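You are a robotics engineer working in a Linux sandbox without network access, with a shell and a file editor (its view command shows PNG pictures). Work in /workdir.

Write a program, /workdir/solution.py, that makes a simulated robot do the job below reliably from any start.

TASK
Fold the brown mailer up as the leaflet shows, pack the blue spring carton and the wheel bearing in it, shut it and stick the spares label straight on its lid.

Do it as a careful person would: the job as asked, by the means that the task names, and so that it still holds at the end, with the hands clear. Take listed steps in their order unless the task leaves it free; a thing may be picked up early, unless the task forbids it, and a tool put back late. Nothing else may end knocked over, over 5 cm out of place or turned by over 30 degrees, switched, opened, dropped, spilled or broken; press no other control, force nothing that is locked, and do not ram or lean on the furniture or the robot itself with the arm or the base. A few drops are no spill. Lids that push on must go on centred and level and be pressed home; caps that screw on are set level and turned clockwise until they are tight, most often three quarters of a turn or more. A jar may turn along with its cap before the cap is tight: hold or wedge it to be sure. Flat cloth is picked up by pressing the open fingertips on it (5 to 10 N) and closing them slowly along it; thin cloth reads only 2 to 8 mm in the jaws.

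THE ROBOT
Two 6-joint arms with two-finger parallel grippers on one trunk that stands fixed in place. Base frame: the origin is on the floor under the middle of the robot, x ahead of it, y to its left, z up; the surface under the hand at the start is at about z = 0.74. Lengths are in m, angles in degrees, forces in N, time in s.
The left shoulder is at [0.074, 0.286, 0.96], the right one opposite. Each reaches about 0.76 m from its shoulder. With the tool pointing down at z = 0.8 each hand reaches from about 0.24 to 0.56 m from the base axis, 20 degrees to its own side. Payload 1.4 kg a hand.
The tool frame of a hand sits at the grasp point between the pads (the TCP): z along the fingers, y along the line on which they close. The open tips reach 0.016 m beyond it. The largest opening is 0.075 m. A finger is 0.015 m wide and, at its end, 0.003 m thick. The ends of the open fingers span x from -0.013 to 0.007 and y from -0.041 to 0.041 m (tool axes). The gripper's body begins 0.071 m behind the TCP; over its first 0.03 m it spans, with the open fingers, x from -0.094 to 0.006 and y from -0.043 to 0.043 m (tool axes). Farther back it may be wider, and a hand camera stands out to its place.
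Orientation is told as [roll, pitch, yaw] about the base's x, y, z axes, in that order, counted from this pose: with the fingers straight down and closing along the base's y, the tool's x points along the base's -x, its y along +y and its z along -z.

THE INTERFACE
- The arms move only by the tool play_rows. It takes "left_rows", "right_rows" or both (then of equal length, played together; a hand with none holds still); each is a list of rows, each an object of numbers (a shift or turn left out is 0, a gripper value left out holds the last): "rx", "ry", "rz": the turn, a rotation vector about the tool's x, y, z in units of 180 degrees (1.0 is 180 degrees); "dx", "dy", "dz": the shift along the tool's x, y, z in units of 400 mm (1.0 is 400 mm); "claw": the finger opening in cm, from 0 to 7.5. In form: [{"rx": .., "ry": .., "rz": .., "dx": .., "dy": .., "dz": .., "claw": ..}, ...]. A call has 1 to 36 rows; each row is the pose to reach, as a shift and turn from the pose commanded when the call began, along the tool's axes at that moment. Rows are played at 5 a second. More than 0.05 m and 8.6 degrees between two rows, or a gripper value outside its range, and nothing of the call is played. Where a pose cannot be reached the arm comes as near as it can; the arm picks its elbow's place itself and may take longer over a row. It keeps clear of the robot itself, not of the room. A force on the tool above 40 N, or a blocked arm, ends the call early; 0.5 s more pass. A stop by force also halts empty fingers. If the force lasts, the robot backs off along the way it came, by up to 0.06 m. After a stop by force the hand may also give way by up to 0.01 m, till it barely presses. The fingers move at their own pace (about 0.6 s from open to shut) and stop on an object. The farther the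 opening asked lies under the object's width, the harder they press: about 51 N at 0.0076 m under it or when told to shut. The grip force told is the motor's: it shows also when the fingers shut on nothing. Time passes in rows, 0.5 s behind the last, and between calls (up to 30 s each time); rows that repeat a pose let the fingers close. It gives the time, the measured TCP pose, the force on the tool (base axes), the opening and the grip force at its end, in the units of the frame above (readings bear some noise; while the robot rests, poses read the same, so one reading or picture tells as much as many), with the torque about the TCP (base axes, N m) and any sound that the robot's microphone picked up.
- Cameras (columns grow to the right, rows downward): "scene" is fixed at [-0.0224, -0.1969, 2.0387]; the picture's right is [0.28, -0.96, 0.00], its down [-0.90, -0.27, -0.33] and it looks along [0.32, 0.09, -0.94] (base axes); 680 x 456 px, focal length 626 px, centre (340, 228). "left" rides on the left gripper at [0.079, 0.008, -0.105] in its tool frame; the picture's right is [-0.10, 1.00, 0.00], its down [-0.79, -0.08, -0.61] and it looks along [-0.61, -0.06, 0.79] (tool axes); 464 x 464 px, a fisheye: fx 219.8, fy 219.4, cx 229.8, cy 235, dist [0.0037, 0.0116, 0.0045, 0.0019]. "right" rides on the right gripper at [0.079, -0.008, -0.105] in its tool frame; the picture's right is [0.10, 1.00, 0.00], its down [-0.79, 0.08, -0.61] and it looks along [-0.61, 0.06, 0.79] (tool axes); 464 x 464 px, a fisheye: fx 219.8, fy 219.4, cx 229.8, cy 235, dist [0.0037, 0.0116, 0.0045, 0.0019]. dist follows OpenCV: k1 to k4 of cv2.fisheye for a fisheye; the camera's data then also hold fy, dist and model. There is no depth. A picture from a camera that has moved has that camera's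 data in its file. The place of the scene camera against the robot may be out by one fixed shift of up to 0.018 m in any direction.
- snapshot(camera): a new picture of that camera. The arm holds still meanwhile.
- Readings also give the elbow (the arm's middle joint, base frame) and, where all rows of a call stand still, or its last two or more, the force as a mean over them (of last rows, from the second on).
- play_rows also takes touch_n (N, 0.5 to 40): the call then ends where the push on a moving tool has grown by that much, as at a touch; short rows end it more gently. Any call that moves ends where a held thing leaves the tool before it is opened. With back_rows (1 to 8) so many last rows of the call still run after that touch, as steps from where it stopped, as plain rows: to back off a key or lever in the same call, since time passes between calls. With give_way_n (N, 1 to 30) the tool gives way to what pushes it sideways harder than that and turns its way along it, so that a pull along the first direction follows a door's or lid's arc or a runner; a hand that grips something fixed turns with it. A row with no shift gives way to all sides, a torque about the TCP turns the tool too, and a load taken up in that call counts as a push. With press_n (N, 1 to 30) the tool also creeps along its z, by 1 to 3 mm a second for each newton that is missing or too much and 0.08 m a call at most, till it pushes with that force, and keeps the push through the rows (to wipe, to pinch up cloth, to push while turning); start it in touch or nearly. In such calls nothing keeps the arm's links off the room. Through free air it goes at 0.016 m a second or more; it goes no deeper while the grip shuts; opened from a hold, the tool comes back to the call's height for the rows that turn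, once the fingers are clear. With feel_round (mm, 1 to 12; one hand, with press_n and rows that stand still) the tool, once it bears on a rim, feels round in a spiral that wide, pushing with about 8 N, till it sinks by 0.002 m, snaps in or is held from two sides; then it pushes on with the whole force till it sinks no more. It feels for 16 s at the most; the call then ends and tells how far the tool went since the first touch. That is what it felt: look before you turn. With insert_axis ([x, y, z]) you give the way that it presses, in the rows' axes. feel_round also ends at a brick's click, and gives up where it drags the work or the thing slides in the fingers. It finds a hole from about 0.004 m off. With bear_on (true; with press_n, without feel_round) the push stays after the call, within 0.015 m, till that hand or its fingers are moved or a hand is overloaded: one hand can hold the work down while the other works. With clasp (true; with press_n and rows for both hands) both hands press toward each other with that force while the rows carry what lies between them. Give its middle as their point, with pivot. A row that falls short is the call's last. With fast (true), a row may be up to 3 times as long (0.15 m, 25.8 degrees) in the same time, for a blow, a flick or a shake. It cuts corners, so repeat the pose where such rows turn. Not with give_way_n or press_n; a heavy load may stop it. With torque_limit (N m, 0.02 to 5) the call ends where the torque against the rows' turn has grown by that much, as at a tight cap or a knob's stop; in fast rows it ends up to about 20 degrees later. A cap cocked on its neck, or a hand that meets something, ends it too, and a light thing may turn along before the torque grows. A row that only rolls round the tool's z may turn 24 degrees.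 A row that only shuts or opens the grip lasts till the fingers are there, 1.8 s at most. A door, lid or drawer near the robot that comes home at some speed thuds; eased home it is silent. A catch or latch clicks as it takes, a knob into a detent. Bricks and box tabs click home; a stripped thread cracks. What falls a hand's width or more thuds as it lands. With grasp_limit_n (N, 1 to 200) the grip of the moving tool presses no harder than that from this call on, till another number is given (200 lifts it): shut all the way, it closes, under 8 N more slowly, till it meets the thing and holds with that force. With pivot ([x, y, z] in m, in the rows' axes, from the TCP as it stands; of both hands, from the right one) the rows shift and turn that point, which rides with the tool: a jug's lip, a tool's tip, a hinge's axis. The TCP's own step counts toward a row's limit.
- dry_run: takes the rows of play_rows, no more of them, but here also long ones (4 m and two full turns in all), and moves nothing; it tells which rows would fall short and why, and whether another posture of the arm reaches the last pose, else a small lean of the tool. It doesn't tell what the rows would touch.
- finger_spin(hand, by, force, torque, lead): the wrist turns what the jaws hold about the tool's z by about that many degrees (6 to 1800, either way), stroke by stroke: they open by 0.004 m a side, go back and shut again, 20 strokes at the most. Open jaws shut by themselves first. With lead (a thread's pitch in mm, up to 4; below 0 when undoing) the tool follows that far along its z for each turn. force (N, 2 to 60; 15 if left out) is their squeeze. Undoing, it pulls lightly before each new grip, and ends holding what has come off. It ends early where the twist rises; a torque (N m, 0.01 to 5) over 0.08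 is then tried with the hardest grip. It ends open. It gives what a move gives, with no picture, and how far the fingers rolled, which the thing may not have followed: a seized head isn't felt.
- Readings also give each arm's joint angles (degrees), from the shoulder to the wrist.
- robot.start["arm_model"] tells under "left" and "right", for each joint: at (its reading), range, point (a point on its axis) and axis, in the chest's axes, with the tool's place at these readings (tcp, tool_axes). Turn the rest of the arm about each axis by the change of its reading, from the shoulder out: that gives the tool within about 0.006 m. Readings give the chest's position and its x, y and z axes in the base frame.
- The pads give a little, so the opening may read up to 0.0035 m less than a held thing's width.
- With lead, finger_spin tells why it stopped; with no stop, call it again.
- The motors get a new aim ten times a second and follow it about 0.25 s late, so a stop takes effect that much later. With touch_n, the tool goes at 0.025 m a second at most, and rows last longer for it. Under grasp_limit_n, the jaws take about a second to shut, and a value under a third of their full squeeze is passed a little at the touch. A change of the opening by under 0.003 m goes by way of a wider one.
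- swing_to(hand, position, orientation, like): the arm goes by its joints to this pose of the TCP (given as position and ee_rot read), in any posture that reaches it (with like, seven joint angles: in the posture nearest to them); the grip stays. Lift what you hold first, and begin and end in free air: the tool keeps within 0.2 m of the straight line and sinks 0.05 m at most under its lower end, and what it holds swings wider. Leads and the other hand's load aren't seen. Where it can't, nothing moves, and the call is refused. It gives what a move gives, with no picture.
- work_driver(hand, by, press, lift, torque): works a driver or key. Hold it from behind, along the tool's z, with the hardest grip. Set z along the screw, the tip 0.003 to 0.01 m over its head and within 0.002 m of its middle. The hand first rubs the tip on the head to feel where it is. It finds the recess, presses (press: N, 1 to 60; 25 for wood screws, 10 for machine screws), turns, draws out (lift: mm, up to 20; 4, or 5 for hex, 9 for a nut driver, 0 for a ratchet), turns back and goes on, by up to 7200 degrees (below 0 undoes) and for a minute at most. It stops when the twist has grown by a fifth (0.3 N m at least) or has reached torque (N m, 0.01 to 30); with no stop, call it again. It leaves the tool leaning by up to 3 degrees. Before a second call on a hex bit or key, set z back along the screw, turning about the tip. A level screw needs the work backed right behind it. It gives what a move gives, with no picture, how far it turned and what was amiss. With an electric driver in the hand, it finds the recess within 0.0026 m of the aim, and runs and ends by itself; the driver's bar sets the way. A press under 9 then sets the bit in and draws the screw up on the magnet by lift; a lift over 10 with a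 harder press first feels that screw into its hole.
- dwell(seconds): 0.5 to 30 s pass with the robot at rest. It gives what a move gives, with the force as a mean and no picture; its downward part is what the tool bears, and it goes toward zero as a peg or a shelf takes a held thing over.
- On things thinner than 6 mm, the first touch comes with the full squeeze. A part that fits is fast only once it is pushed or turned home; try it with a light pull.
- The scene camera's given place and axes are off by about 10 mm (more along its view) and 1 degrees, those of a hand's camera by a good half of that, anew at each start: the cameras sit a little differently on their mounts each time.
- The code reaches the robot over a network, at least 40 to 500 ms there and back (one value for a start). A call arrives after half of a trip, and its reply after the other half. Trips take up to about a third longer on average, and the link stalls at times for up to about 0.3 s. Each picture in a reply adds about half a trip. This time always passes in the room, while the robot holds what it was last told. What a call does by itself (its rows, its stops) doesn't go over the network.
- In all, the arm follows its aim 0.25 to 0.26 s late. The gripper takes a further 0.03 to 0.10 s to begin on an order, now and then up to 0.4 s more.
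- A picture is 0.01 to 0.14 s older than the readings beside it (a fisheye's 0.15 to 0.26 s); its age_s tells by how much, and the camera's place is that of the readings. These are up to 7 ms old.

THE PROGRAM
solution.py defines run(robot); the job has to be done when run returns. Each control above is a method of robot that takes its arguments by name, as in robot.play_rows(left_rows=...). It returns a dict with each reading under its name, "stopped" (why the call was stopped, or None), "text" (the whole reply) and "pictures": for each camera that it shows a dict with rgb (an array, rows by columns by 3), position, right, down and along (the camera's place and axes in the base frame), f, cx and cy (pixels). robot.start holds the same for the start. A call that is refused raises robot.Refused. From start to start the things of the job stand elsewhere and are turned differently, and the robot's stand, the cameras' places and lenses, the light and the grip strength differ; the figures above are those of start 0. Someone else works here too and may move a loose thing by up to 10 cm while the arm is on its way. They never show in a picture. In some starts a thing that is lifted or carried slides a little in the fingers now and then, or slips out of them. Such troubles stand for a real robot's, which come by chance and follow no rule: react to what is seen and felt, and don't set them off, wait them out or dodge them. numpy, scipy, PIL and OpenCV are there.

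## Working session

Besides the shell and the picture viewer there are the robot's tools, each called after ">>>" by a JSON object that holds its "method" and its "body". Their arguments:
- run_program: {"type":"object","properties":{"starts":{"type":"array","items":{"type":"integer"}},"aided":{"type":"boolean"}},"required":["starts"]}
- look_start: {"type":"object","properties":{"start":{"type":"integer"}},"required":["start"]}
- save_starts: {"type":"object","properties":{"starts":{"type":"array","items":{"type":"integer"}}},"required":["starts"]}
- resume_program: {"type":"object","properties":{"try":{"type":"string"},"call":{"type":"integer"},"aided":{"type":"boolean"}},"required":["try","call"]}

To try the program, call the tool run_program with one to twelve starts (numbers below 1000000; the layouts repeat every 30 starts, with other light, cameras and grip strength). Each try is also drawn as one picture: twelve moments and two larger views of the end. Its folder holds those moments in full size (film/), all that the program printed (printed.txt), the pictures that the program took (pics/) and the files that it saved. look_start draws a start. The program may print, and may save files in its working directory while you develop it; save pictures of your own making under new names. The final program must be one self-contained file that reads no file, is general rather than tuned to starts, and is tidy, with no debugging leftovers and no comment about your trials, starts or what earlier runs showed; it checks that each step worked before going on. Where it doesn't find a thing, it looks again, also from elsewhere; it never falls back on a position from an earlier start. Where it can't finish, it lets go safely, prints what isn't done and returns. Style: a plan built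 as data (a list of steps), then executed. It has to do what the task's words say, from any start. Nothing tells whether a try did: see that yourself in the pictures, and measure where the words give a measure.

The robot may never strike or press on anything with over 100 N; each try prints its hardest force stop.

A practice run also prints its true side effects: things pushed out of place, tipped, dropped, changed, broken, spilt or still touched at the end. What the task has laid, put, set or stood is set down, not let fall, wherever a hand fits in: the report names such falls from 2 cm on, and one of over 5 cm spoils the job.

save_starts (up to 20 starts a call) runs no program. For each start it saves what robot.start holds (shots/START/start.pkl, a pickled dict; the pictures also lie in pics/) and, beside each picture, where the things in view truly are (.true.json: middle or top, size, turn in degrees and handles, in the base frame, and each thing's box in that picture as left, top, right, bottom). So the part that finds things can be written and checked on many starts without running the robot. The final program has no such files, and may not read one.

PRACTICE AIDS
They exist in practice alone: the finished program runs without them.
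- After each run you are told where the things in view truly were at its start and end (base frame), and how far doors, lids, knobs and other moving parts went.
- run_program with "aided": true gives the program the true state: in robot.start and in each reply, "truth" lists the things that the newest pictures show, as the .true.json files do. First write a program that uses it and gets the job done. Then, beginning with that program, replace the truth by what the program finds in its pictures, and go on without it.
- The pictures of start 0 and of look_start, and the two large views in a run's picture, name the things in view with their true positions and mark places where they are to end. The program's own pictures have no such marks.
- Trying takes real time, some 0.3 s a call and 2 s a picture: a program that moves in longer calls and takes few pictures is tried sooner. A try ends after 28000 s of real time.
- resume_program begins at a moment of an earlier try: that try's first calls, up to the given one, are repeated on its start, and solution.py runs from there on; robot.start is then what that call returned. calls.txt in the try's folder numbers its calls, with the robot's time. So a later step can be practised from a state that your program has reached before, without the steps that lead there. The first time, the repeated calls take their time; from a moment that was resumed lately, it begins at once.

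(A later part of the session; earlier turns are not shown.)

View /workdir/v/a.png

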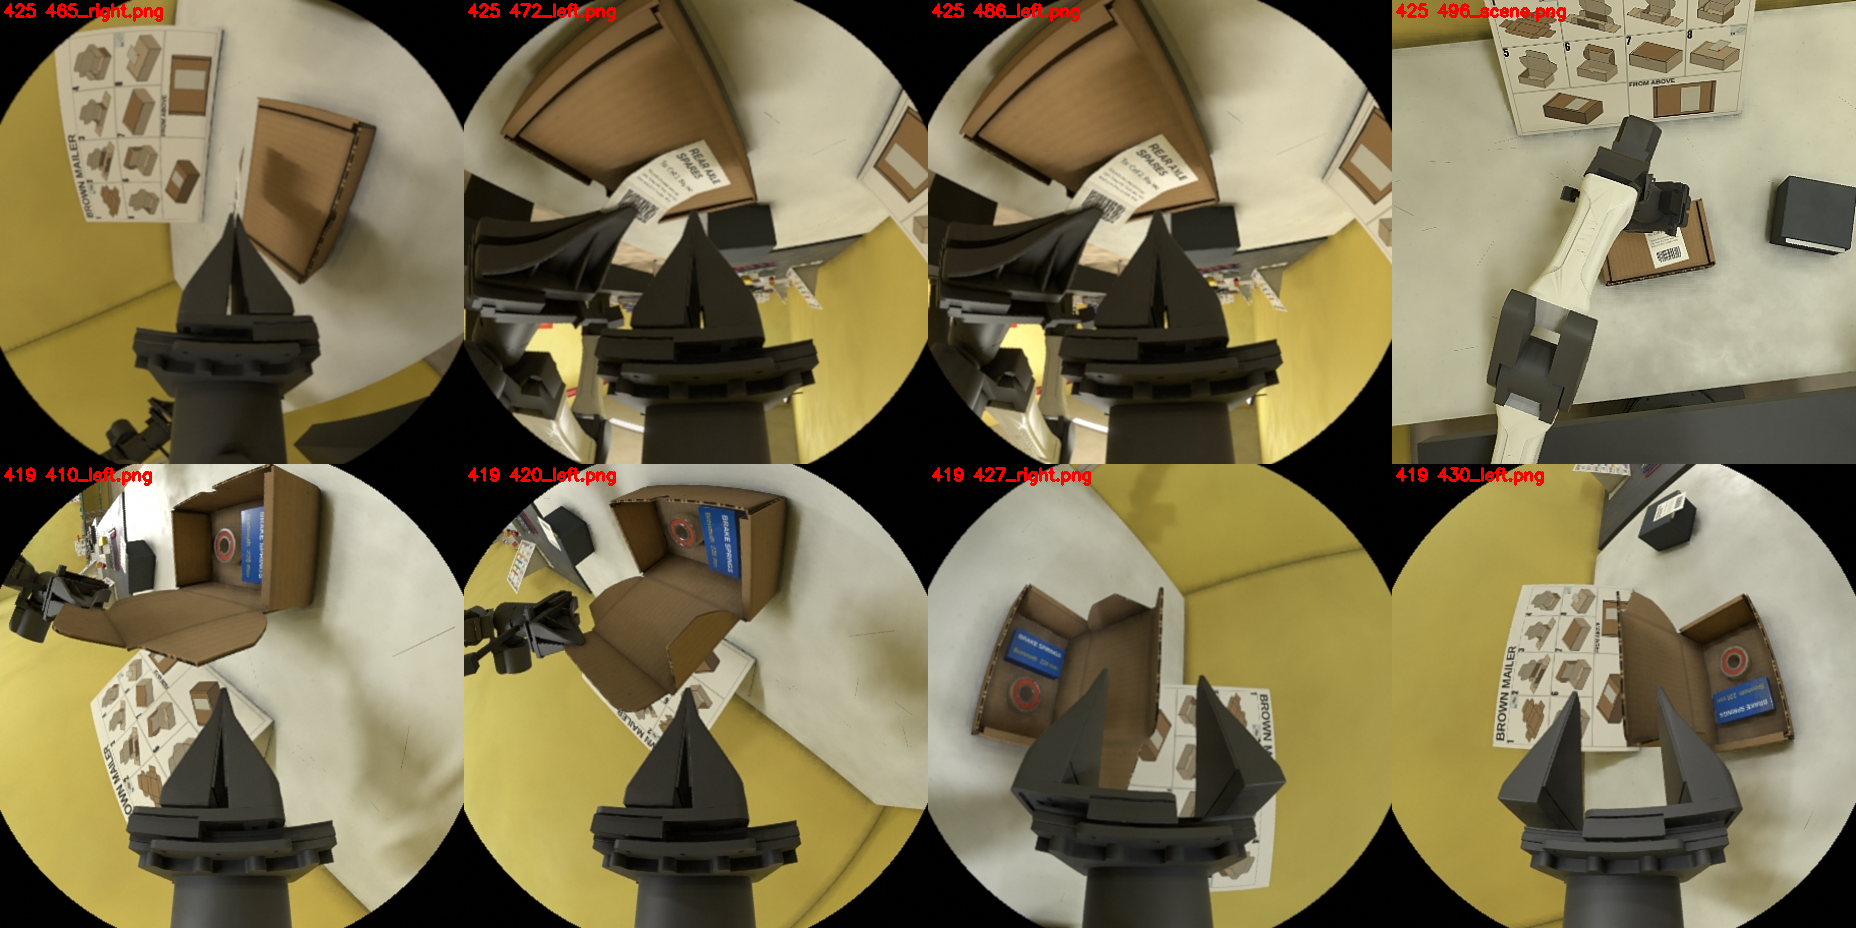

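```bash
cd /workdir && cat env.py; cat src/world.py src/sight.py | head -420
```

```text
import os,sys,pickle,re,numpy as np
np.set_printoptions(suppress=True,linewidth=200,precision=4)
for n in open('/workdir/mk.sh').read().split():
    pass
MODS=re.search(r'MODS="([^"]*)"',open('/workdir/mk.sh').read()).group(1).split()
for m in MODS: exec(compile(open('/workdir/src/%s.py'%m).read(),m,'exec'))
from lg import load
def world_at(log,n):
    r=[r for r in log if r['n']<=n]
    w=World(log[0]); w.x=r[-1]['x'].copy(); w.last_seen=r[-1]['last_seen']
    c=[a['cov'] for a in r if a.get('cov') is not None]
    if c: w.cov=c[-1].astype(float)
    return w


# --------------------------------------------------- what is known, and how well

STIFFNESS = np.array([80.0, 80.0, 80.0, 10.0, 10.0, 10.0])
OFFSET, SAG, BASE, MOUNT, DRIFT = slice(0, 6), slice(6, 12), slice(12, 18), slice(18, 24), slice(24, 30)
ARM_SPREAD = np.r_[[2.0] * 6, 0.01, 0.05, 0.1, 0.3, 0.4, 0.01, [0.002] * 3, [0.004] * 3,
                   [0.004] * 3, [0.008] * 3, [0.0008] * 3, [0.004] * 3]
ARM_SAG = np.array([0.0, 0.0, 0.0, 0.4, 0.0, 0.0])
PART = {"left": np.arange(0, 30), "right": np.arange(30, 60), "scene": np.arange(60, 66),
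        "box": np.arange(66, 72), "folds": np.arange(72, 72 + len(BLANK.names))}


def twist(before, after):
    """The small motion from one frame to another, as shift and turn about the origin."""
    spin = after[:3, :3] @ before[:3, :3].T - np.eye(3)
    w = np.array([spin[2, 1] - spin[1, 2], spin[0, 2] - spin[2, 0], spin[1, 0] - spin[0, 1]]) / 2
    return np.r_[after[:3, 3] - before[:3, 3] - np.cross(w, before[:3, 3]), w]


class World:
    """One Kalman filter over the arms' errors, the cameras' places and the mailer's shape."""

    def __init__(self, start):
        self.chains = {s: Chain(start, s) for s in SIDES}
        self.mounts = {s: inverse(tool_reading(start, s)) @ View(start["pictures"][s]).pose for s in SIDES}
        self.last_seen = {s: self.chains[s].at.copy() for s in SIDES}
        spread = np.r_[ARM_SPREAD, ARM_SPREAD, [0.012] * 3, [0.02] * 3, [1e-4] * 6, [0.1] * len(BLANK.names)]
        self.x = np.zeros(len(spread))
        self.cov, self.locked = np.diag(spread ** 2), set()
        for side in SIDES:
            self.x[PART[side][SAG]] = ARM_SAG

    def box(self, x=None):
        v = (self.x if x is None else x)[PART["box"]]
        return frame(turn(UP, v[5]) @ turn((0, 1, 0), v[4]) @ turn((1, 0, 0), v[3]), v[:3] + TABLE * UP)

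    def panels(self, x=None):
        return BLANK.frames(self.box(x), (self.x if x is None else x)[PART["folds"]])

    def supposing(self, box, folds):
        angles = [folds.get(name, angle) for name, angle in zip(BLANK.names, self.x[PART["folds"]])]
        return BLANK.frames(self.box() if box is None else box, angles)

    def fold(self, name):
        return self.x[PART["folds"][BLANK.index[name]]]

    def forget(self, entries, values, spreads):
        self.x[entries] = values
        self.cov[entries, :] = self.cov[:, entries] = 0.0
        self.cov[entries, entries] = np.square(spreads)

    def put_box(self, x, y, yaw, shift=0.005, spin=2.0):
        self.forget(PART["box"], (x, y, 0, 0, 0, yaw), (shift, shift, 0.0007, 0.3, 0.3, spin))

    def loosen_box(self, shift, spin):
        """Allow for the mailer having slid by about so much."""
        entries = PART["box"][[0, 1, 5]]
        self.cov[entries, entries] += np.square((shift, shift, spin))

    def loosen_folds(self, bend):
        """Allow for the lid and the raised panels having bent by about so much, unless they are locked."""
        entries = PART["folds"][[name == "lid" or abs(self.fold(name)) > 3 and name not in self.locked for name in BLANK.names]]
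        self.cov[entries, entries] += bend ** 2

    def loosened(self, shift, spin, bend, side=None):
        """A twin that is less sure of the mailer, and of one arm's place in its present posture."""
        twin = copy(self)
        twin.cov = self.cov.copy()
        twin.loosen_box(shift, spin)
        twin.loosen_folds(bend)
        if side in SIDES:
            twin.cov[PART[side][DRIFT], PART[side][DRIFT]] += np.square(4 * ARM_SPREAD[DRIFT])
        return twin

    def moved(self, box):
        """The state with the mailer at another place."""
        x = self.x.copy()
        x[PART["box"][[0, 1, 5]]] += (*(box - self.box())[:2, 3], wrap(heading(box) - heading(self.box())))
        return x

    def put_fold(self, name, angle, spread):
        self.forget(PART["folds"][[BLANK.index[name]]], angle, spread)

    def joint_error(self, side, q, v):
        return v[OFFSET] + v[SAG] * self.chains[side].weight_torque(q)

    def nearness(self, side, q):
        return 0.9 * np.exp(-np.square(q - self.last_seen[side]).sum() / (2 * 25.0 ** 2))

    def true_tool(self, side, q, x=None, fresh=False):
        """Where the tool truly is at these joint readings."""
        v = (self.x if x is None else x)[PART[side]]
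        drift = v[DRIFT] * (1.0 if fresh else self.nearness(side, q))
        return nudge(v[BASE]) @ self.chains[side].forward(q + self.joint_error(side, q, v)) @ nudge(drift)

    def readings_for(self, side, goal):
        """Joint readings at which the tool truly is at the goal."""
        chain, v = self.chains[side], self.x[PART[side]]
        goal = inverse(nudge(v[BASE])) @ goal
        q = chain.solve(goal) - v[OFFSET]
        exact = chain.solve(goal @ inverse(nudge(v[DRIFT] * self.nearness(side, q))))
        return exact - self.joint_error(side, exact - self.joint_error(side, q, v), v)

    def mount(self, side, x):
        v = x[PART[side]][MOUNT]
        return frame(None, v[:3]) @ self.mounts[side] @ nudge(np.r_[0, 0, 0, v[3:]])

    def camera(self, shot, x=None):
        x = self.x if x is None else x
        if shot.camera == "scene":
            return shot.given @ nudge(x[PART["scene"]])
        return self.true_tool(shot.camera, shot.joints, x, True) @ self.mount(shot.camera, x)

    def arrive(self, shot):
        """Let the part of an arm's error that belongs to one posture fade with the way since."""
        if shot.camera in SIDES:
            keep, entries = self.nearness(shot.camera, shot.joints), PART[shot.camera][DRIFT]
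            self.x[entries] *= keep
            self.cov[entries, :] *= keep
            self.cov[:, entries] *= keep
            self.cov[entries, entries] += (1 - keep ** 2) * ARM_SPREAD[DRIFT] ** 2
            self.last_seen[shot.camera] = shot.joints

    def twists(self, shot, x):
        """For each panel, how it moves against the camera with each entry of the state."""
        out = np.zeros((len(BLANK.names), 6, len(x)))
        camera, box, panels = self.camera(shot, x), self.box(x), self.panels(x)
        for k in np.r_[PART[shot.camera], PART["box"]]:
            y = x.copy()
            y[k] += 1e-5
            moved = twist(box, self.box(y)) if k in PART["box"] else -twist(camera, self.camera(shot, y))
            out[:, :, k] = moved / 1e-5
        for k in range(1, len(panels)):
            axis = panels[k][:3, :3] @ BLANK.axes[k] * np.radians(1)
            out[BLANK.moved_by[:, k], :, PART["folds"][k]] = np.r_[
                np.cross(carry(panels[k], BLANK.pivots[k]), axis), axis]
        return out

    def posterior(self, jac, weights):
        return np.linalg.solve(np.eye(len(self.x)) + self.cov @ (jac.T * weights) @ jac, self.cov)

    def absorb(self, x, cov):
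        self.x, self.cov = x, (cov + cov.T) / 2

    def see_fingertips(self, side, views):
        """Fix a hand camera's place on its mount from the open fingertips in its pictures; tells whether they showed."""
        found, quality, corners = find_tips(views, self.mount(side, self.x), side)
        if quality < 0.12:
            return False

        def expected(x):
            return views[0].pixels(carry(inverse(self.mount(side, x)), corners)).ravel()

        x = self.x.copy()
        for _ in range(3):
            jac = np.zeros((4, len(x)))
            for k in PART[side][MOUNT]:
                jac[:, k] = (expected(x + 1e-5 * np.eye(len(x))[k]) - expected(x)) / 1e-5
            weights = np.full(4, 0.3 ** -2)
            cov = self.posterior(jac, weights)
            x = self.x + cov @ (jac.T * weights) @ (found.ravel() - expected(x) + jac @ (x - self.x))
        self.absorb(x, cov)
        return True


# ------------------------------------------------- following the mailer's edges

CHROMA = 3.0


class Shot(View):
    """A picture, with what the edge search needs of it."""

    def __init__(self, data, camera, world):
        super().__init__(data)
        self.camera, self.given = camera, self.pose
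        if camera in SIDES:
            self.joints = world.chains[camera].solve(self.given @ inverse(world.mounts[camera]))
        self.smooth = cv2.GaussianBlur(self.rgb.astype("f4"), (0, 0), 0.7)
        self.light, self.blue = self.smooth.mean(-1), self.smooth[..., 2].copy()
        self.hidden = np.zeros(self.light.shape, "f4")
        self.white = self.redness = self.paleness = self.card = None

    def balance(self, white):
        """Take this colour for the table's. Card is redder than that or than yellow, even in shadow, and paleness rises at its edge."""
        red, green, blue = np.moveaxis((self.smooth + 4) / (white + 4), -1, 0).astype("f4")
        yellow = np.maximum(green - 2 * blue, 0)
        self.white, self.redness = white, np.log(red / green) - yellow
        self.paleness = self.blue + CHROMA * float(white.mean()) * (green - red + yellow)
        self.card = self.evidence("card")

    def table_colour(self):
        """The colour of the bare table, if the picture shows much of it."""
        x, y = np.meshgrid(np.arange(0.34, 0.62, 0.01), np.arange(-0.5, 0.5, 0.01))
        pixels = self.project(np.stack([x, y, 0 * x + TABLE], -1))
        colours = sample(self.smooth, pixels)[self.inside(pixels) & (sample(self.hidden, pixels) == 0)]
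        if len(colours) > 500:
            low, high = np.percentile(colours[:, 2], (72, 92))
            return np.median(colours[(colours[:, 2] >= low) & (colours[:, 2] <= high)], 0)
        return np.full(3, 255.0)

    def rise(self, points, step):
        """How much paler the picture is a step beyond these points than a step before them; NaN where it can't tell."""
        pixels = [self.project(points + way) for way in (-step, step)]
        before, beyond = (np.where(self.inside(p) & (sample(self.hidden, p) == 0), sample(self.blue, p) + 5, np.nan) for p in pixels)
        return np.log(beyond / before)

    def hide(self, centres, radii):
        """Rule out what these balls cover."""
        local = carry(inverse(self.pose), centres)
        room = np.square(local).sum(1) - np.square(radii)
        ahead = room > np.square(radii)
        height, width = self.light.shape
        rays = self.rays(np.stack(np.meshgrid(np.arange(0.5, width, 2), np.arange(0.5, height, 2)), -1))
        covered = (rays @ local[ahead].T > np.sqrt(room[ahead])).any(-1)
        self.hidden = np.maximum(self.hidden, cv2.resize(covered.astype("f4"), (width, height)))

    def evidence(self, colour):
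        """For each pixel, whether it has this colour (1) or not (-1); 0 where it can't tell."""
        red, green, blue = np.moveaxis(np.log((self.smooth + 4) / (self.white + 4)), -1, 0)
        light = self.light / self.white.mean()
        lit = np.clip((light - 0.15) / 0.1, 0, 1)
        redness, warmth = red - green, red - blue
        if colour == "card":
            value = np.minimum.reduce([(redness - 0.09) / 0.03, (0.4 - redness) / 0.05, (0.62 - green + blue) / 0.1])
        elif colour == "pale":
            value = (0.07 - redness) / 0.04
        elif colour == "dark":
            value, lit = (0.48 - light) / 0.14, 1
        else:
            value = grey_closing((-warmth - 0.3) / 0.15, 9) if colour == "blue" else (redness - 0.33) / 0.1
            lit = np.clip((light - 0.08) / 0.08, 0, 1)
        return (np.clip(value, -1, 1) * lit * (1 - self.hidden)).astype("f4")

    def inside(self, pixels, margin=6):
        height, width = self.light.shape
        ok = (pixels > margin).all(-1) & (pixels < np.array([width, height]) - margin).all(-1)
        return ok & (np.linalg.norm(pixels - self.centre, axis=-1) < 228 if self.dist is not None else True)


class Edges:
    """The edges of the mailer that a picture should show, for one guess of the state."""

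    def __init__(self, world, shot, x):
        panels, camera = world.panels(x), world.camera(shot, x)
        eye, owners = camera[:3, 3], panels[BLANK.owner]
        axes = owners[:, :3, :3]
        local_eye = np.einsum("nji,nj->ni", axes, eye - owners[:, :3, 3])
        cut_seen = ((local_eye - BLANK.points) * BLANK.normals).sum(1) > 0
        level = np.where((local_eye[:, 2] > CARD / 2) != cut_seen, CARD, 0.0)
        points = np.einsum("nij,nj->ni", axes, BLANK.points + level[:, None] * UP) + owners[:, :3, 3]
        ways = np.einsum("nij,nj->ni", axes, np.cross(UP, BLANK.normals))
        into = np.einsum("nij,nj->ni", axes, -0.002 * BLANK.normals + (CARD / 2 - level[:, None]) * UP)
        to_camera = inverse(camera)
        pixels = shot.pixels(carry(to_camera, points))
        slopes = np.stack([(shot.pixels(carry(to_camera, points + 1e-5 * e)) - pixels) / 1e-5 for e in np.eye(3)], -1)
        along = np.einsum("nij,nj->ni", slopes, ways)
        across = np.c_[along[:, 1], -along[:, 0]] / (np.linalg.norm(along, axis=1, keepdims=True) + 1e-9)
        across *= -np.sign((across * np.einsum("nij,nj->ni", slopes, into)).sum(1))[:, None]

        def behind(offset):
            return BLANK.hits(panels, eye, shot.rays(pixels + offset * across) @ camera[:3, :3].T)[0]

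        own, near, far = behind(-1.2), behind(1.5), behind(5.0)
        keep = shot.inside(pixels) & (carry(to_camera, points)[:, 2] > 0) & (np.linalg.norm(along, axis=1) > 120)
        keep &= (own == BLANK.owner) & (near < 0) & (far < 0) & (sample(shot.hidden, pixels[None])[0] == 0)
        self.owner, self.pixels, self.across = BLANK.owner[keep], pixels[keep], across[keep]
        pull = np.einsum("ni,nij->nj", across, slopes)[keep]
        self.wrench = np.c_[pull, np.cross(points[keep], pull)]

    def jacobian(self, twists):
        return np.einsum("ni,nij->nj", self.wrench, twists[self.owner])

    def search(self, shot, reach):
        """How far across each edge the picture has it (pixels), and whether it was found."""
        ticks = np.arange(-np.ceil(reach.max()) - 3, np.ceil(reach.max()) + 3.01, 0.5)
        at = self.pixels[:, None] + self.across[:, None] * ticks[:, None]
        paleness, redness, light = (sample(layer, at) for layer in (shot.paleness, shot.redness, shot.light))
        ticks, step = ticks[6:-6], paleness[:, 8:-4] - paleness[:, 4:-8]
        inner, outer, contrast = redness[:, 1:-11], redness[:, 11:-1], light[:, 12:] / (light[:, :-12] + 1)
        score = step * (inner > 0.11) * (outer < np.minimum(inner - 0.07, 0.15)) * (contrast > 0.6) * (contrast < 5)
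        score *= np.abs(ticks) <= reach[:, None]
        best = np.clip((score * np.exp(-0.5 * (ticks / reach[:, None]) ** 2)).argmax(1), 1, len(ticks) - 2)
        rows = np.arange(len(best))
        before, peak, after = (step[rows, best + k] for k in (-1, 0, 1))
        found = (score[rows, best] > 10) & (peak >= np.maximum(before, after) - 1)
        return ticks[best] + 0.5 * np.clip(0.5 * (before - after) / (before - 2 * peak + after - 1e-6), -1, 1), found


def silhouette(shot, panels):
    """The pixels that the mailer covers."""
    local = carry(inverse(shot.pose), BLANK.rim(panels))
    pixels = np.round(np.clip(shot.pixels(local), -500, 1200) * 4).astype(np.int32)
    outline = np.zeros(shot.light.shape, "f4")
    for k in range(len(BLANK.names)):
        rim = pixels[(BLANK.owner == k) & (local[:, 2] > 0)]
        if len(rim) > 2:
            cv2.fillPoly(outline, [rim], 1, shift=2)
    return outline


Fit = namedtuple("Fit", "x cov count share surprise")


def follow_edges(world, shot, x=None, limit=30.0):
    """Fit the state to a picture, beginning at x and searching so many pixels at the most.

    The fit tells how many edge points agree, their share of those that agree or disagree, and how unlikely the change is.
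    """
    x = world.x.copy() if x is None else x.copy()
    twists = world.twists(shot, x)
    for _ in range(7):
        edges = Edges(world, shot, x)
        if len(edges.owner) < 8:
            return Fit(world.x, world.cov, 0, 0.0, 0.0)
        jac = edges.jacobian(twists)
        doubt = np.sqrt(np.maximum(np.einsum("ni,ni->n", jac @ world.cov, jac), 0))
        reach = np.clip(2.5 * doubt + 2, 2.5, limit)
        offsets, found = edges.search(shot, reach)
        target, change = offsets + jac @ (x - world.x), x - world.x
        for scale in (1.0, 0.5, 0.25, 0.15, 0.15):
            weights = found / (1 + ((target - jac @ change) / np.maximum(0.7, scale * reach)) ** 2) / 1.5 ** 2
            cov = world.posterior(jac, weights)
            change = cov @ (jac.T * weights) @ target
        x, limit = world.x + change, max(3.0, min(limit, reach.max()) * 0.6)
    agree = found & (np.abs(target - jac @ change) < 1.2)
    inner, outer = sample(shot.card, edges.pixels + edges.across * [[[-2.0]], [[4.0]]])
    disagree = ~agree & ((inner < -0.5) | (outer > 0.5))
    share = agree.sum() / (agree.sum() + disagree.sum() + 1)
    return Fit(x, cov, agree.sum(), share, change @ np.linalg.solve(world.cov, change))
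```

```bash
cd /workdir && cat src/find.py; grep -n "LABEL" solution.py | head -20; sed -n '/    def look(/,/^    def see/p' src/rig.py | head -120; cat runs/078_start425/pics/486_left.json
```

```text
# ------------------------------------------------------- finding things in a picture

ITEMS = {"carton": (0.085, 0.045, 0.019), "bearing": (0.047, 0.047, 0.017)}
LABEL = (0.06, 0.09, 0.0)
FEEDER, FEEDER_MIDDLE = (0.12, 0.118, 0.075), (0.0, 0.038, -0.0375)
LEAFLET_LEAN = 36.0

Looks = namedtuple("Looks", "colour parts height swing cell")
Match = namedtuple("Match", "pose score agreement")


def corners(size, middle=(0, 0, 0)):
    return np.array(list(product((-0.5, 0.5), repeat=3))) * size + middle


def disc(radius, height):
    return np.array([(*np.multiply(radius, cos_sin(a)), height) for a in range(0, 360, 15)])


def printed(*points):
    """Points on the leaflet, given in mm to the left and up the sheet from the middle of its foot."""
    cos, sin = cos_sin(LEAFLET_LEAN)
    return np.array([(up * sin, left, up * cos) for left, up in points]) / 1000


# Each part is a convex patch with the colour (1), without it (-1) or unknown (0); around them the colour is absent.
LOOKS = {
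    "carton": Looks("blue", [(corners(ITEMS["carton"]), 1)], 0.0095, 90, 0.0045),
    "bearing": Looks("red", [(disc(0.019, 0.0085), 1), (disc(0.012, 0.0085), -1)], 0.0085, 0, 0.002),
    "feeder": Looks("dark", [(corners((0.12, 0.11, 0.075), FEEDER_MIDDLE), 1), (corners(LABEL), -1)], 0.075, 180, 0.005),
    "label": Looks("pale", [(corners(LABEL), 1)], 0.0622, 30, 0.002),
    "label's far end": Looks("pale", [(corners(LABEL), 0), (corners((0.06, 0.02, 0), (0, 0.035, 0)), 1)], 0.0622, 25, 0.002),
    "leaflet": Looks("card", [(printed((157, 40), (157, 55), (125, 78), (49, 52), (49, 37), (82, 7)), 1),
                              (printed((-44, 7), (-44, 74), (-158, 74), (-158, 7)), 1),
                              (printed((-95, 16), (-95, 66), (-130, 66), (-130, 16)), -1)], 0.0, 15, 0.005),
}


def mailer_looks(world):
    panels = inverse(world.box()) @ world.panels()
    return Looks("card", [(carry(p, np.c_[o, 0 * o[:, 0]]), 1) for p, o in zip(panels, BLANK.outlines)], 0.0, 180, 0.009)


def match(shot, looks, pose, reach, spins, cell):
    """The best place of a thing within reach (m) of a pose, among these turns, in a picture laid flat at its height."""
    eye, middle = shot.pose[:3, 3], pose[:3, 3]

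    def flattened(points):
        return (eye - middle + (points - eye) * (middle[2] - eye[2]) / np.minimum(points[:, 2:] - eye[2], -0.04))[:, :2] / cell

    poses = [pose @ frame(turn(UP, spin)) for spin in spins]
    patches = [[flattened(carry(p, points)) for points, _ in looks.parts] for p in poses]
    border = int(np.ceil(2 * looks.cell / cell))
    half = min(int(max(np.abs(patch).max() for group in patches for patch in group)) + border + 1, 220)
    far = np.ceil(np.broadcast_to(reach, 2) / cell).astype(int)
    x, y = np.meshgrid(*(np.arange(-half - n, half + n + 1) * cell for n in far))
    local = carry(inverse(shot.pose), middle + np.stack([x, y, 0 * x], -1))
    pixels = shot.pixels(local)
    seen = sample(shot.evidence(looks.colour), pixels) * (shot.inside(pixels, 1) & (local[..., 2] > 0))
    best = Match(pose, -1.0, 0.0)
    for turned, group in zip(poses, patches):
        kernel, covered = np.zeros((2, 2 * half + 1, 2 * half + 1), "f4")
        for patch, (_, weight) in zip(group, looks.parts):
            hull = cv2.convexHull(np.round((patch + half) * 16).astype(np.int32))
            cv2.fillConvexPoly(kernel, hull, weight, shift=4)
            cv2.fillConvexPoly(covered, hull, 1, shift=4)
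        kernel -= cv2.dilate(covered, cv2.getStructuringElement(cv2.MORPH_ELLIPSE, (2 * border + 1,) * 2)) - covered
        sides = [np.maximum(sign * kernel, 0) for sign in (1, -1)]
        kernel = (sides[0] / (sides[0].sum() + 1) - sides[1] / (sides[1].sum() + 1)) / 2
        scores = cv2.matchTemplate(seen, kernel, cv2.TM_CCORR)
        if scores.max() > best.score:
            rows, columns = np.nonzero(scores > scores.max() - 0.001)
            row, column = np.unravel_index(scores.argmax(), scores.shape)
            near = np.hypot(rows - row, columns - column) < 4
            shift = (np.array([columns[near].mean(), rows[near].mean()]) - far) * cell
            known = np.abs(seen[row:row + len(kernel), column:column + len(kernel)] * kernel).sum()
            best = Match(frame(None, (*shift, 0)) @ turned, scores.max(), scores.max() / (known + 1e-6))
    return best


def locate(shot, looks, pose, reach, swing=None, rounds=3):
    """Search for a thing, from coarse to fine."""
    size = max(np.linalg.norm(points[:, :2], axis=1).max() for points, _ in looks.parts)
    swing, cell = looks.swing if swing is None else min(swing, looks.swing), looks.cell
    for _ in range(rounds):
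        step = np.degrees(1.5 * cell / size)
        found = match(shot, looks, pose, reach, steps(-swing, swing, step), cell)
        pose, reach, swing, cell = found.pose, 3 * cell, min(swing, 1.2 * step), cell / 2.5
    return found
738:LABEL = (0.06, 0.09, 0.0)
764:    "feeder": Looks("dark", [(corners((0.12, 0.11, 0.075), FEEDER_MIDDLE), 1), (corners(LABEL), -1)], 0.075, 180, 0.005),
765:    "label": Looks("pale", [(corners(LABEL), 1)], 0.0622, 30, 0.002),
766:    "label's far end": Looks("pale", [(corners(LABEL), 0), (corners((0.06, 0.02, 0), (0, 0.035, 0)), 1)], 0.0622, 25, 0.002),
1171:LABEL_PLACE = (0.017, 0.0, 0.0622)
1435:        self.frame = label @ frame(np.c_[np.cross(across, UP), across, UP], (0, -LABEL[1] / 2, 0))
2593:LABEL_LEANS = ((54, 52), (46, 52), (46, 44), (54, 44), (54, 36), (36, 52), (36, 44), (36, 36))
2822:        goal = box @ frame(None, LABEL_PLACE)
2824:        ways = [LabelWay(stance, *leans, yaw) for leans in LABEL_LEANS for stance in stances for yaw in DAB_YAWS[other(stance.side)]]
2864:        return self.world.box() @ frame(None, LABEL_PLACE)
{"position": [0.5114, 0.1475, 0.897], "right": [0.9226, -0.3746, 0.0919], "down": [-0.1953, -0.248, 0.9488], "along": [-0.3327, -0.8934, -0.3019], "f": 219.8, "cx": 229.8, "cy": 235.0, "fy": 219.4, "dist": [0.0037, 0.0116, 0.0045, 0.0019], "model": "fisheye", "age_s": 0.188}
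```

```bash
cd /workdir && grep -n "^SHUT\|^LID_PANELS\|^TRAY\|^FOLDED" -A2 solution.py | head -20; sed -n '/^class View/,/^class \|^def /p' solution.py; grep -n "def look\b\|def look(" solution.py; sed -n '/    def look(/,/^    def [a-z_]*(self.*xxx/p' solution.py | head -110; sed -n '/^def mend\|def insist/,+22p' solution.py
```

```text
1165:LID_PANELS = ("back wall", "lid", "tuck flap")
1166-ROLLED, SPRUNG, PINCH_HEIGHT = (90, 80, 99), (51, 55, 62), 21.0
1167-SKIN = np.array([(x, finger * (3 + 0.25 * s), 16 - s) for s in range(0, 76, 2) for finger in (-1, 0, 1)
--
2590:SHUTTING, PROPPING = Stance("right", "back wall", -1, -38, 0), Stance("left", "back wall", -1, 39, -10)
2591-WING_BEND, OVER_WALL = 170.0, 92.0
2592-DABS = ((-8, 24), (0, 2), (0, -17), (0, -36), (-20, -36), (20, -36), (20, 36), (-20, 36))
--
2596:SHUT = {"back wall": 90, "lid": 90, "tuck flap": 88, "left lid wing": 90, "right lid wing": 90}
2597-
2598-SHOVES = [Shove(*way) for way in product(SIDES[::-1], (16, 8), (90, 270), (-1, 1), (315, 270, 225))]
class View:
    """A picture with its lens and its place."""

    def __init__(self, data):
        self.rgb = np.asarray(data["rgb"])
        u, _, v = np.linalg.svd(np.array([data["right"], data["down"], data["along"]], float).T)
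        self.pose = frame(u @ v, data["position"])
        self.f = np.array([data["f"], data.get("fy", data["f"])], float)
        self.centre = np.array([data["cx"], data["cy"]], float)
        self.dist = np.array(data["dist"], float) if "dist" in data else None

    def bend(self, angle):
        k, a = self.dist, angle * angle
        return angle * (1 + a * (k[0] + a * (k[1] + a * (k[2] + a * k[3]))))

    def pixels(self, local):
        """Pixels of points given in the camera's own frame."""
        if self.dist is None:
            return local[..., :2] / np.maximum(local[..., 2:], 1e-6) * self.f + self.centre
        r = np.linalg.norm(local[..., :2], axis=-1, keepdims=True) + 1e-12
        return local[..., :2] / r * self.bend(np.arctan2(r, local[..., 2:])) * self.f + self.centre

    def project(self, points):
        return self.pixels(carry(inverse(self.pose), points))

    def rays(self, pixels):
        """Unit rays, in the camera's own frame."""
        xy = (np.asarray(pixels, float) - self.centre) / self.f
        r = np.linalg.norm(xy, axis=-1, keepdims=True) + 1e-12
        if self.dist is None:
            angle = np.arctan(r)
        else:
            angle = np.minimum(r, 1.6)
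            for _ in range(8):
                angle -= 0.8 * (self.bend(angle) - np.minimum(r, 1.6))
        return np.concatenate([xy / r * np.sin(angle), np.cos(angle)], -1)


# Outlines of the two open fingertips in the left hand's picture, in pixels from each tip's end.
TIP_OUTLINES = ([(5.0, 30.4), (4.8, 14.4), (1.8, 1.0), (-1.8, 0.4), (-18.8, 28.4)],
                [(19.5, 27.9), (1.8, 0.4), (-1.9, 1.1), (-2.3, 16.4), (-0.8, 30.4)])
TIP_CORNER = np.array([0.0059, 0.0392, 0.016])


def sample(image, pixels):
1704:    def look(self, camera, touching=False):
    def look(self, camera, touching=False):
        """Take a picture and fit the mailer and the arm to it; unless a hand is on it, the mailer may be far from where it was."""
        shot = self.shoot(camera)
        self.fit(shot, touching)
        return shot

    def fit(self, shot, touching=False):
        world = self.world
        fit = follow_edges(world, shot)
        if fit.share < 0.93 or fit.surprise > SURPRISE:
            fits = [fit, follow_edges(world.loosened(0.002, 1, 5), shot), follow_edges(world.loosened(0.003, 1, 2, shot.camera), shot)]
            if (fit.share < 0.8 or fit.surprise > SURPRISE) and not (touching or self.holder):
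                x = world.moved(locate(shot, mailer_looks(world), world.box(), 0.13, 40, 2).pose)
                fits += [follow_edges(w, shot, x, 10) for w in (world, world.loosened(0.05, 15, 2))]
            fit = max(fits, key=lambda f: (f.count > 25) * f.share - f.surprise / SURPRISE / 10)
        shot.fit, shot.found = fit, fit.count > 25 and fit.share > 0.68
        if shot.found:
            world.absorb(fit.x, fit.cov)
            shot.pose = world.camera(shot)
        return shot.found

    def inspect(self, camera, *names):
        """Look at the mailer, and take these panels to stand at other angles where that suits the picture clearly better."""
        shot = self.look(camera)

        def gain(shape):
            change = (silhouette(shot, self.world.supposing(None, shape)) - outline) * shot.card
            return change.sum() - 0.5 * np.abs(change).sum()

        for name in names:
            outline = silhouette(shot, self.world.panels())
            best = max((s for s in shapes(name) if any(abs(s[n] - self.world.fold(n)) > 10 for n in s)), key=gain)
            if gain(best) > (25 if camera == "scene" else 150):
                self.expect(best, 8)
                self.fit(shot)
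        return shot

    def expect(self, folds, spread):
        for name, angle in folds.items():
            self.world.put_fold(name, angle, spread)

    def go(self, side, spot, rest=2):
        """Travel to a spot; a hand that doesn't get away is first drawn back, then lifted."""
        for up, back in ((0, 0), (10, 40), (60, 0)):
            if up and self.tool(side)[2, 3] < TABLE + 0.19:
                self.move(side, [self.shifted(side, up, back)], 0.02)
            if self.travel(side, spot, rest):
                return
        raise Fail(f"the {side} hand can't get to its place")

    def arrive(self, side, place, thing=None):
        """Go to a spot that is given against the mailer or another thing, and see from there that it hasn't moved."""
        spot = place()
        self.go(side, spot)
        if thing is None:
            self.find_mailer(side)
        elif not self.see(thing, self.look(side)):
            self.search(thing)
            self.go(side, spot)
        if np.greater(apart(place().pose, spot.pose), (0.028, 15)).any() or apart(self.tool(side), spot.pose)[0] > 0.045:
            raise Fail(f"the {thing or 'mailer'} has moved")

    def is_parked(self, side):
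        return apart(self.tool(side), self.parks[side])[0] < 0.05

    def park(self, side):
        if not self.is_parked(side):
            self.go(side, Spot(self.parks[side]), 0)

    def shifted(self, side, up=0.0, back=0.0, claw=None):
        """The hand's present pose, raised and drawn back along its fingers (mm)."""
        tool = self.tool(side)
        return Spot(frame(None, (up * UP - back * tool[:3, 2]) / 1000) @ tool, claw=None if claw is None else claw / 1000)

    def insist(self, side, spots, *args, **options):
        """A move through which the card may spring from between the fingers, which stops a call."""
        for spot in spots:
            self.move(side, [spot], *args, **options) or self.move(side, [spot], *args, **options)

    def holds_card(self, side):
        return 0.001 < self.gap(side) < 0.005

    def holds_wall(self, side):
        return 0.005 < self.gap(side) < 0.012

    def prise(self, stance, first, last):
        """Pinch a flat flap's edge against a finger pressed on its crease, and tilt it up a little; tells whether the edge was caught."""
        side, caught = stance.side, False
        self.arrive(side, lambda: self.site(stance).prising(14, first, 74, claw=74))
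        site = self.site(stance)
        if self.move(side, [site.prising(0, first, 74), site.prising(0, first, 74, 21)], 0.006, 2.5):
            self.move(side, [site.prising(0, first, 70, 21, 0)], rest=4, grasp_limit_n=16)
            for angle in (8, last):
                if self.gap(side) > 0.04 and self.squeeze(side) > 3:
                    caught = angle == last
                    self.move(side, [site.prising(0, angle, self.gap(side) * 1000, 22.5 - 0.19 * angle)], 0.012, 5, 0)
        self.move(side, [self.shifted(side, 3, 0, 74), self.shifted(side, 3, 12), self.shifted(side, 10, 30)], 0.015, 4)
        self.world.loosen_box(0.004, 1.5)
        self.expect({stance.name: max(5.0 * caught, self.world.fold(stance.name))}, 4)
        return caught

    def scoop(self, stance):
        """Slide the lower finger under a prised flap's edge, shut, and turn the flap up."""
        side = stance.side
        self.arrive(side, lambda: self.site(stance).scooping(-14, 14))
        self.move(side, [self.site(stance).scooping(-8, 4.5)], 0.004, 2.5)
        self.look(side)
        site, radius = self.site(stance), LENGTH[stance.name] - 11
        self.move(side, [site.scooping(8, 4, 1), site.scooping(14, 4.5, 1)], 0.004, 2.5)
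        self.move(side, [site.spot(radius * 0.83, radius * 0.6, SCOOP_LEAN, claw=0)], rest=4, grasp_limit_n=200)
    def insist(self, side, spots, *args, **options):
        """A move through which the card may spring from between the fingers, which stops a call."""
        for spot in spots:
            self.move(side, [spot], *args, **options) or self.move(side, [spot], *args, **options)

    def holds_card(self, side):
        return 0.001 < self.gap(side) < 0.005

    def holds_wall(self, side):
        return 0.005 < self.gap(side) < 0.012

    def prise(self, stance, first, last):
        """Pinch a flat flap's edge against a finger pressed on its crease, and tilt it up a little; tells whether the edge was caught."""
        side, caught = stance.side, False
        self.arrive(side, lambda: self.site(stance).prising(14, first, 74, claw=74))
        site = self.site(stance)
        if self.move(side, [site.prising(0, first, 74), site.prising(0, first, 74, 21)], 0.006, 2.5):
            self.move(side, [site.prising(0, first, 70, 21, 0)], rest=4, grasp_limit_n=16)
            for angle in (8, last):
                if self.gap(side) > 0.04 and self.squeeze(side) > 3:
                    caught = angle == last
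                    self.move(side, [site.prising(0, angle, self.gap(side) * 1000, 22.5 - 0.19 * angle)], 0.012, 5, 0)
        self.move(side, [self.shifted(side, 3, 0, 74), self.shifted(side, 3, 12), self.shifted(side, 10, 30)], 0.015, 4)
```

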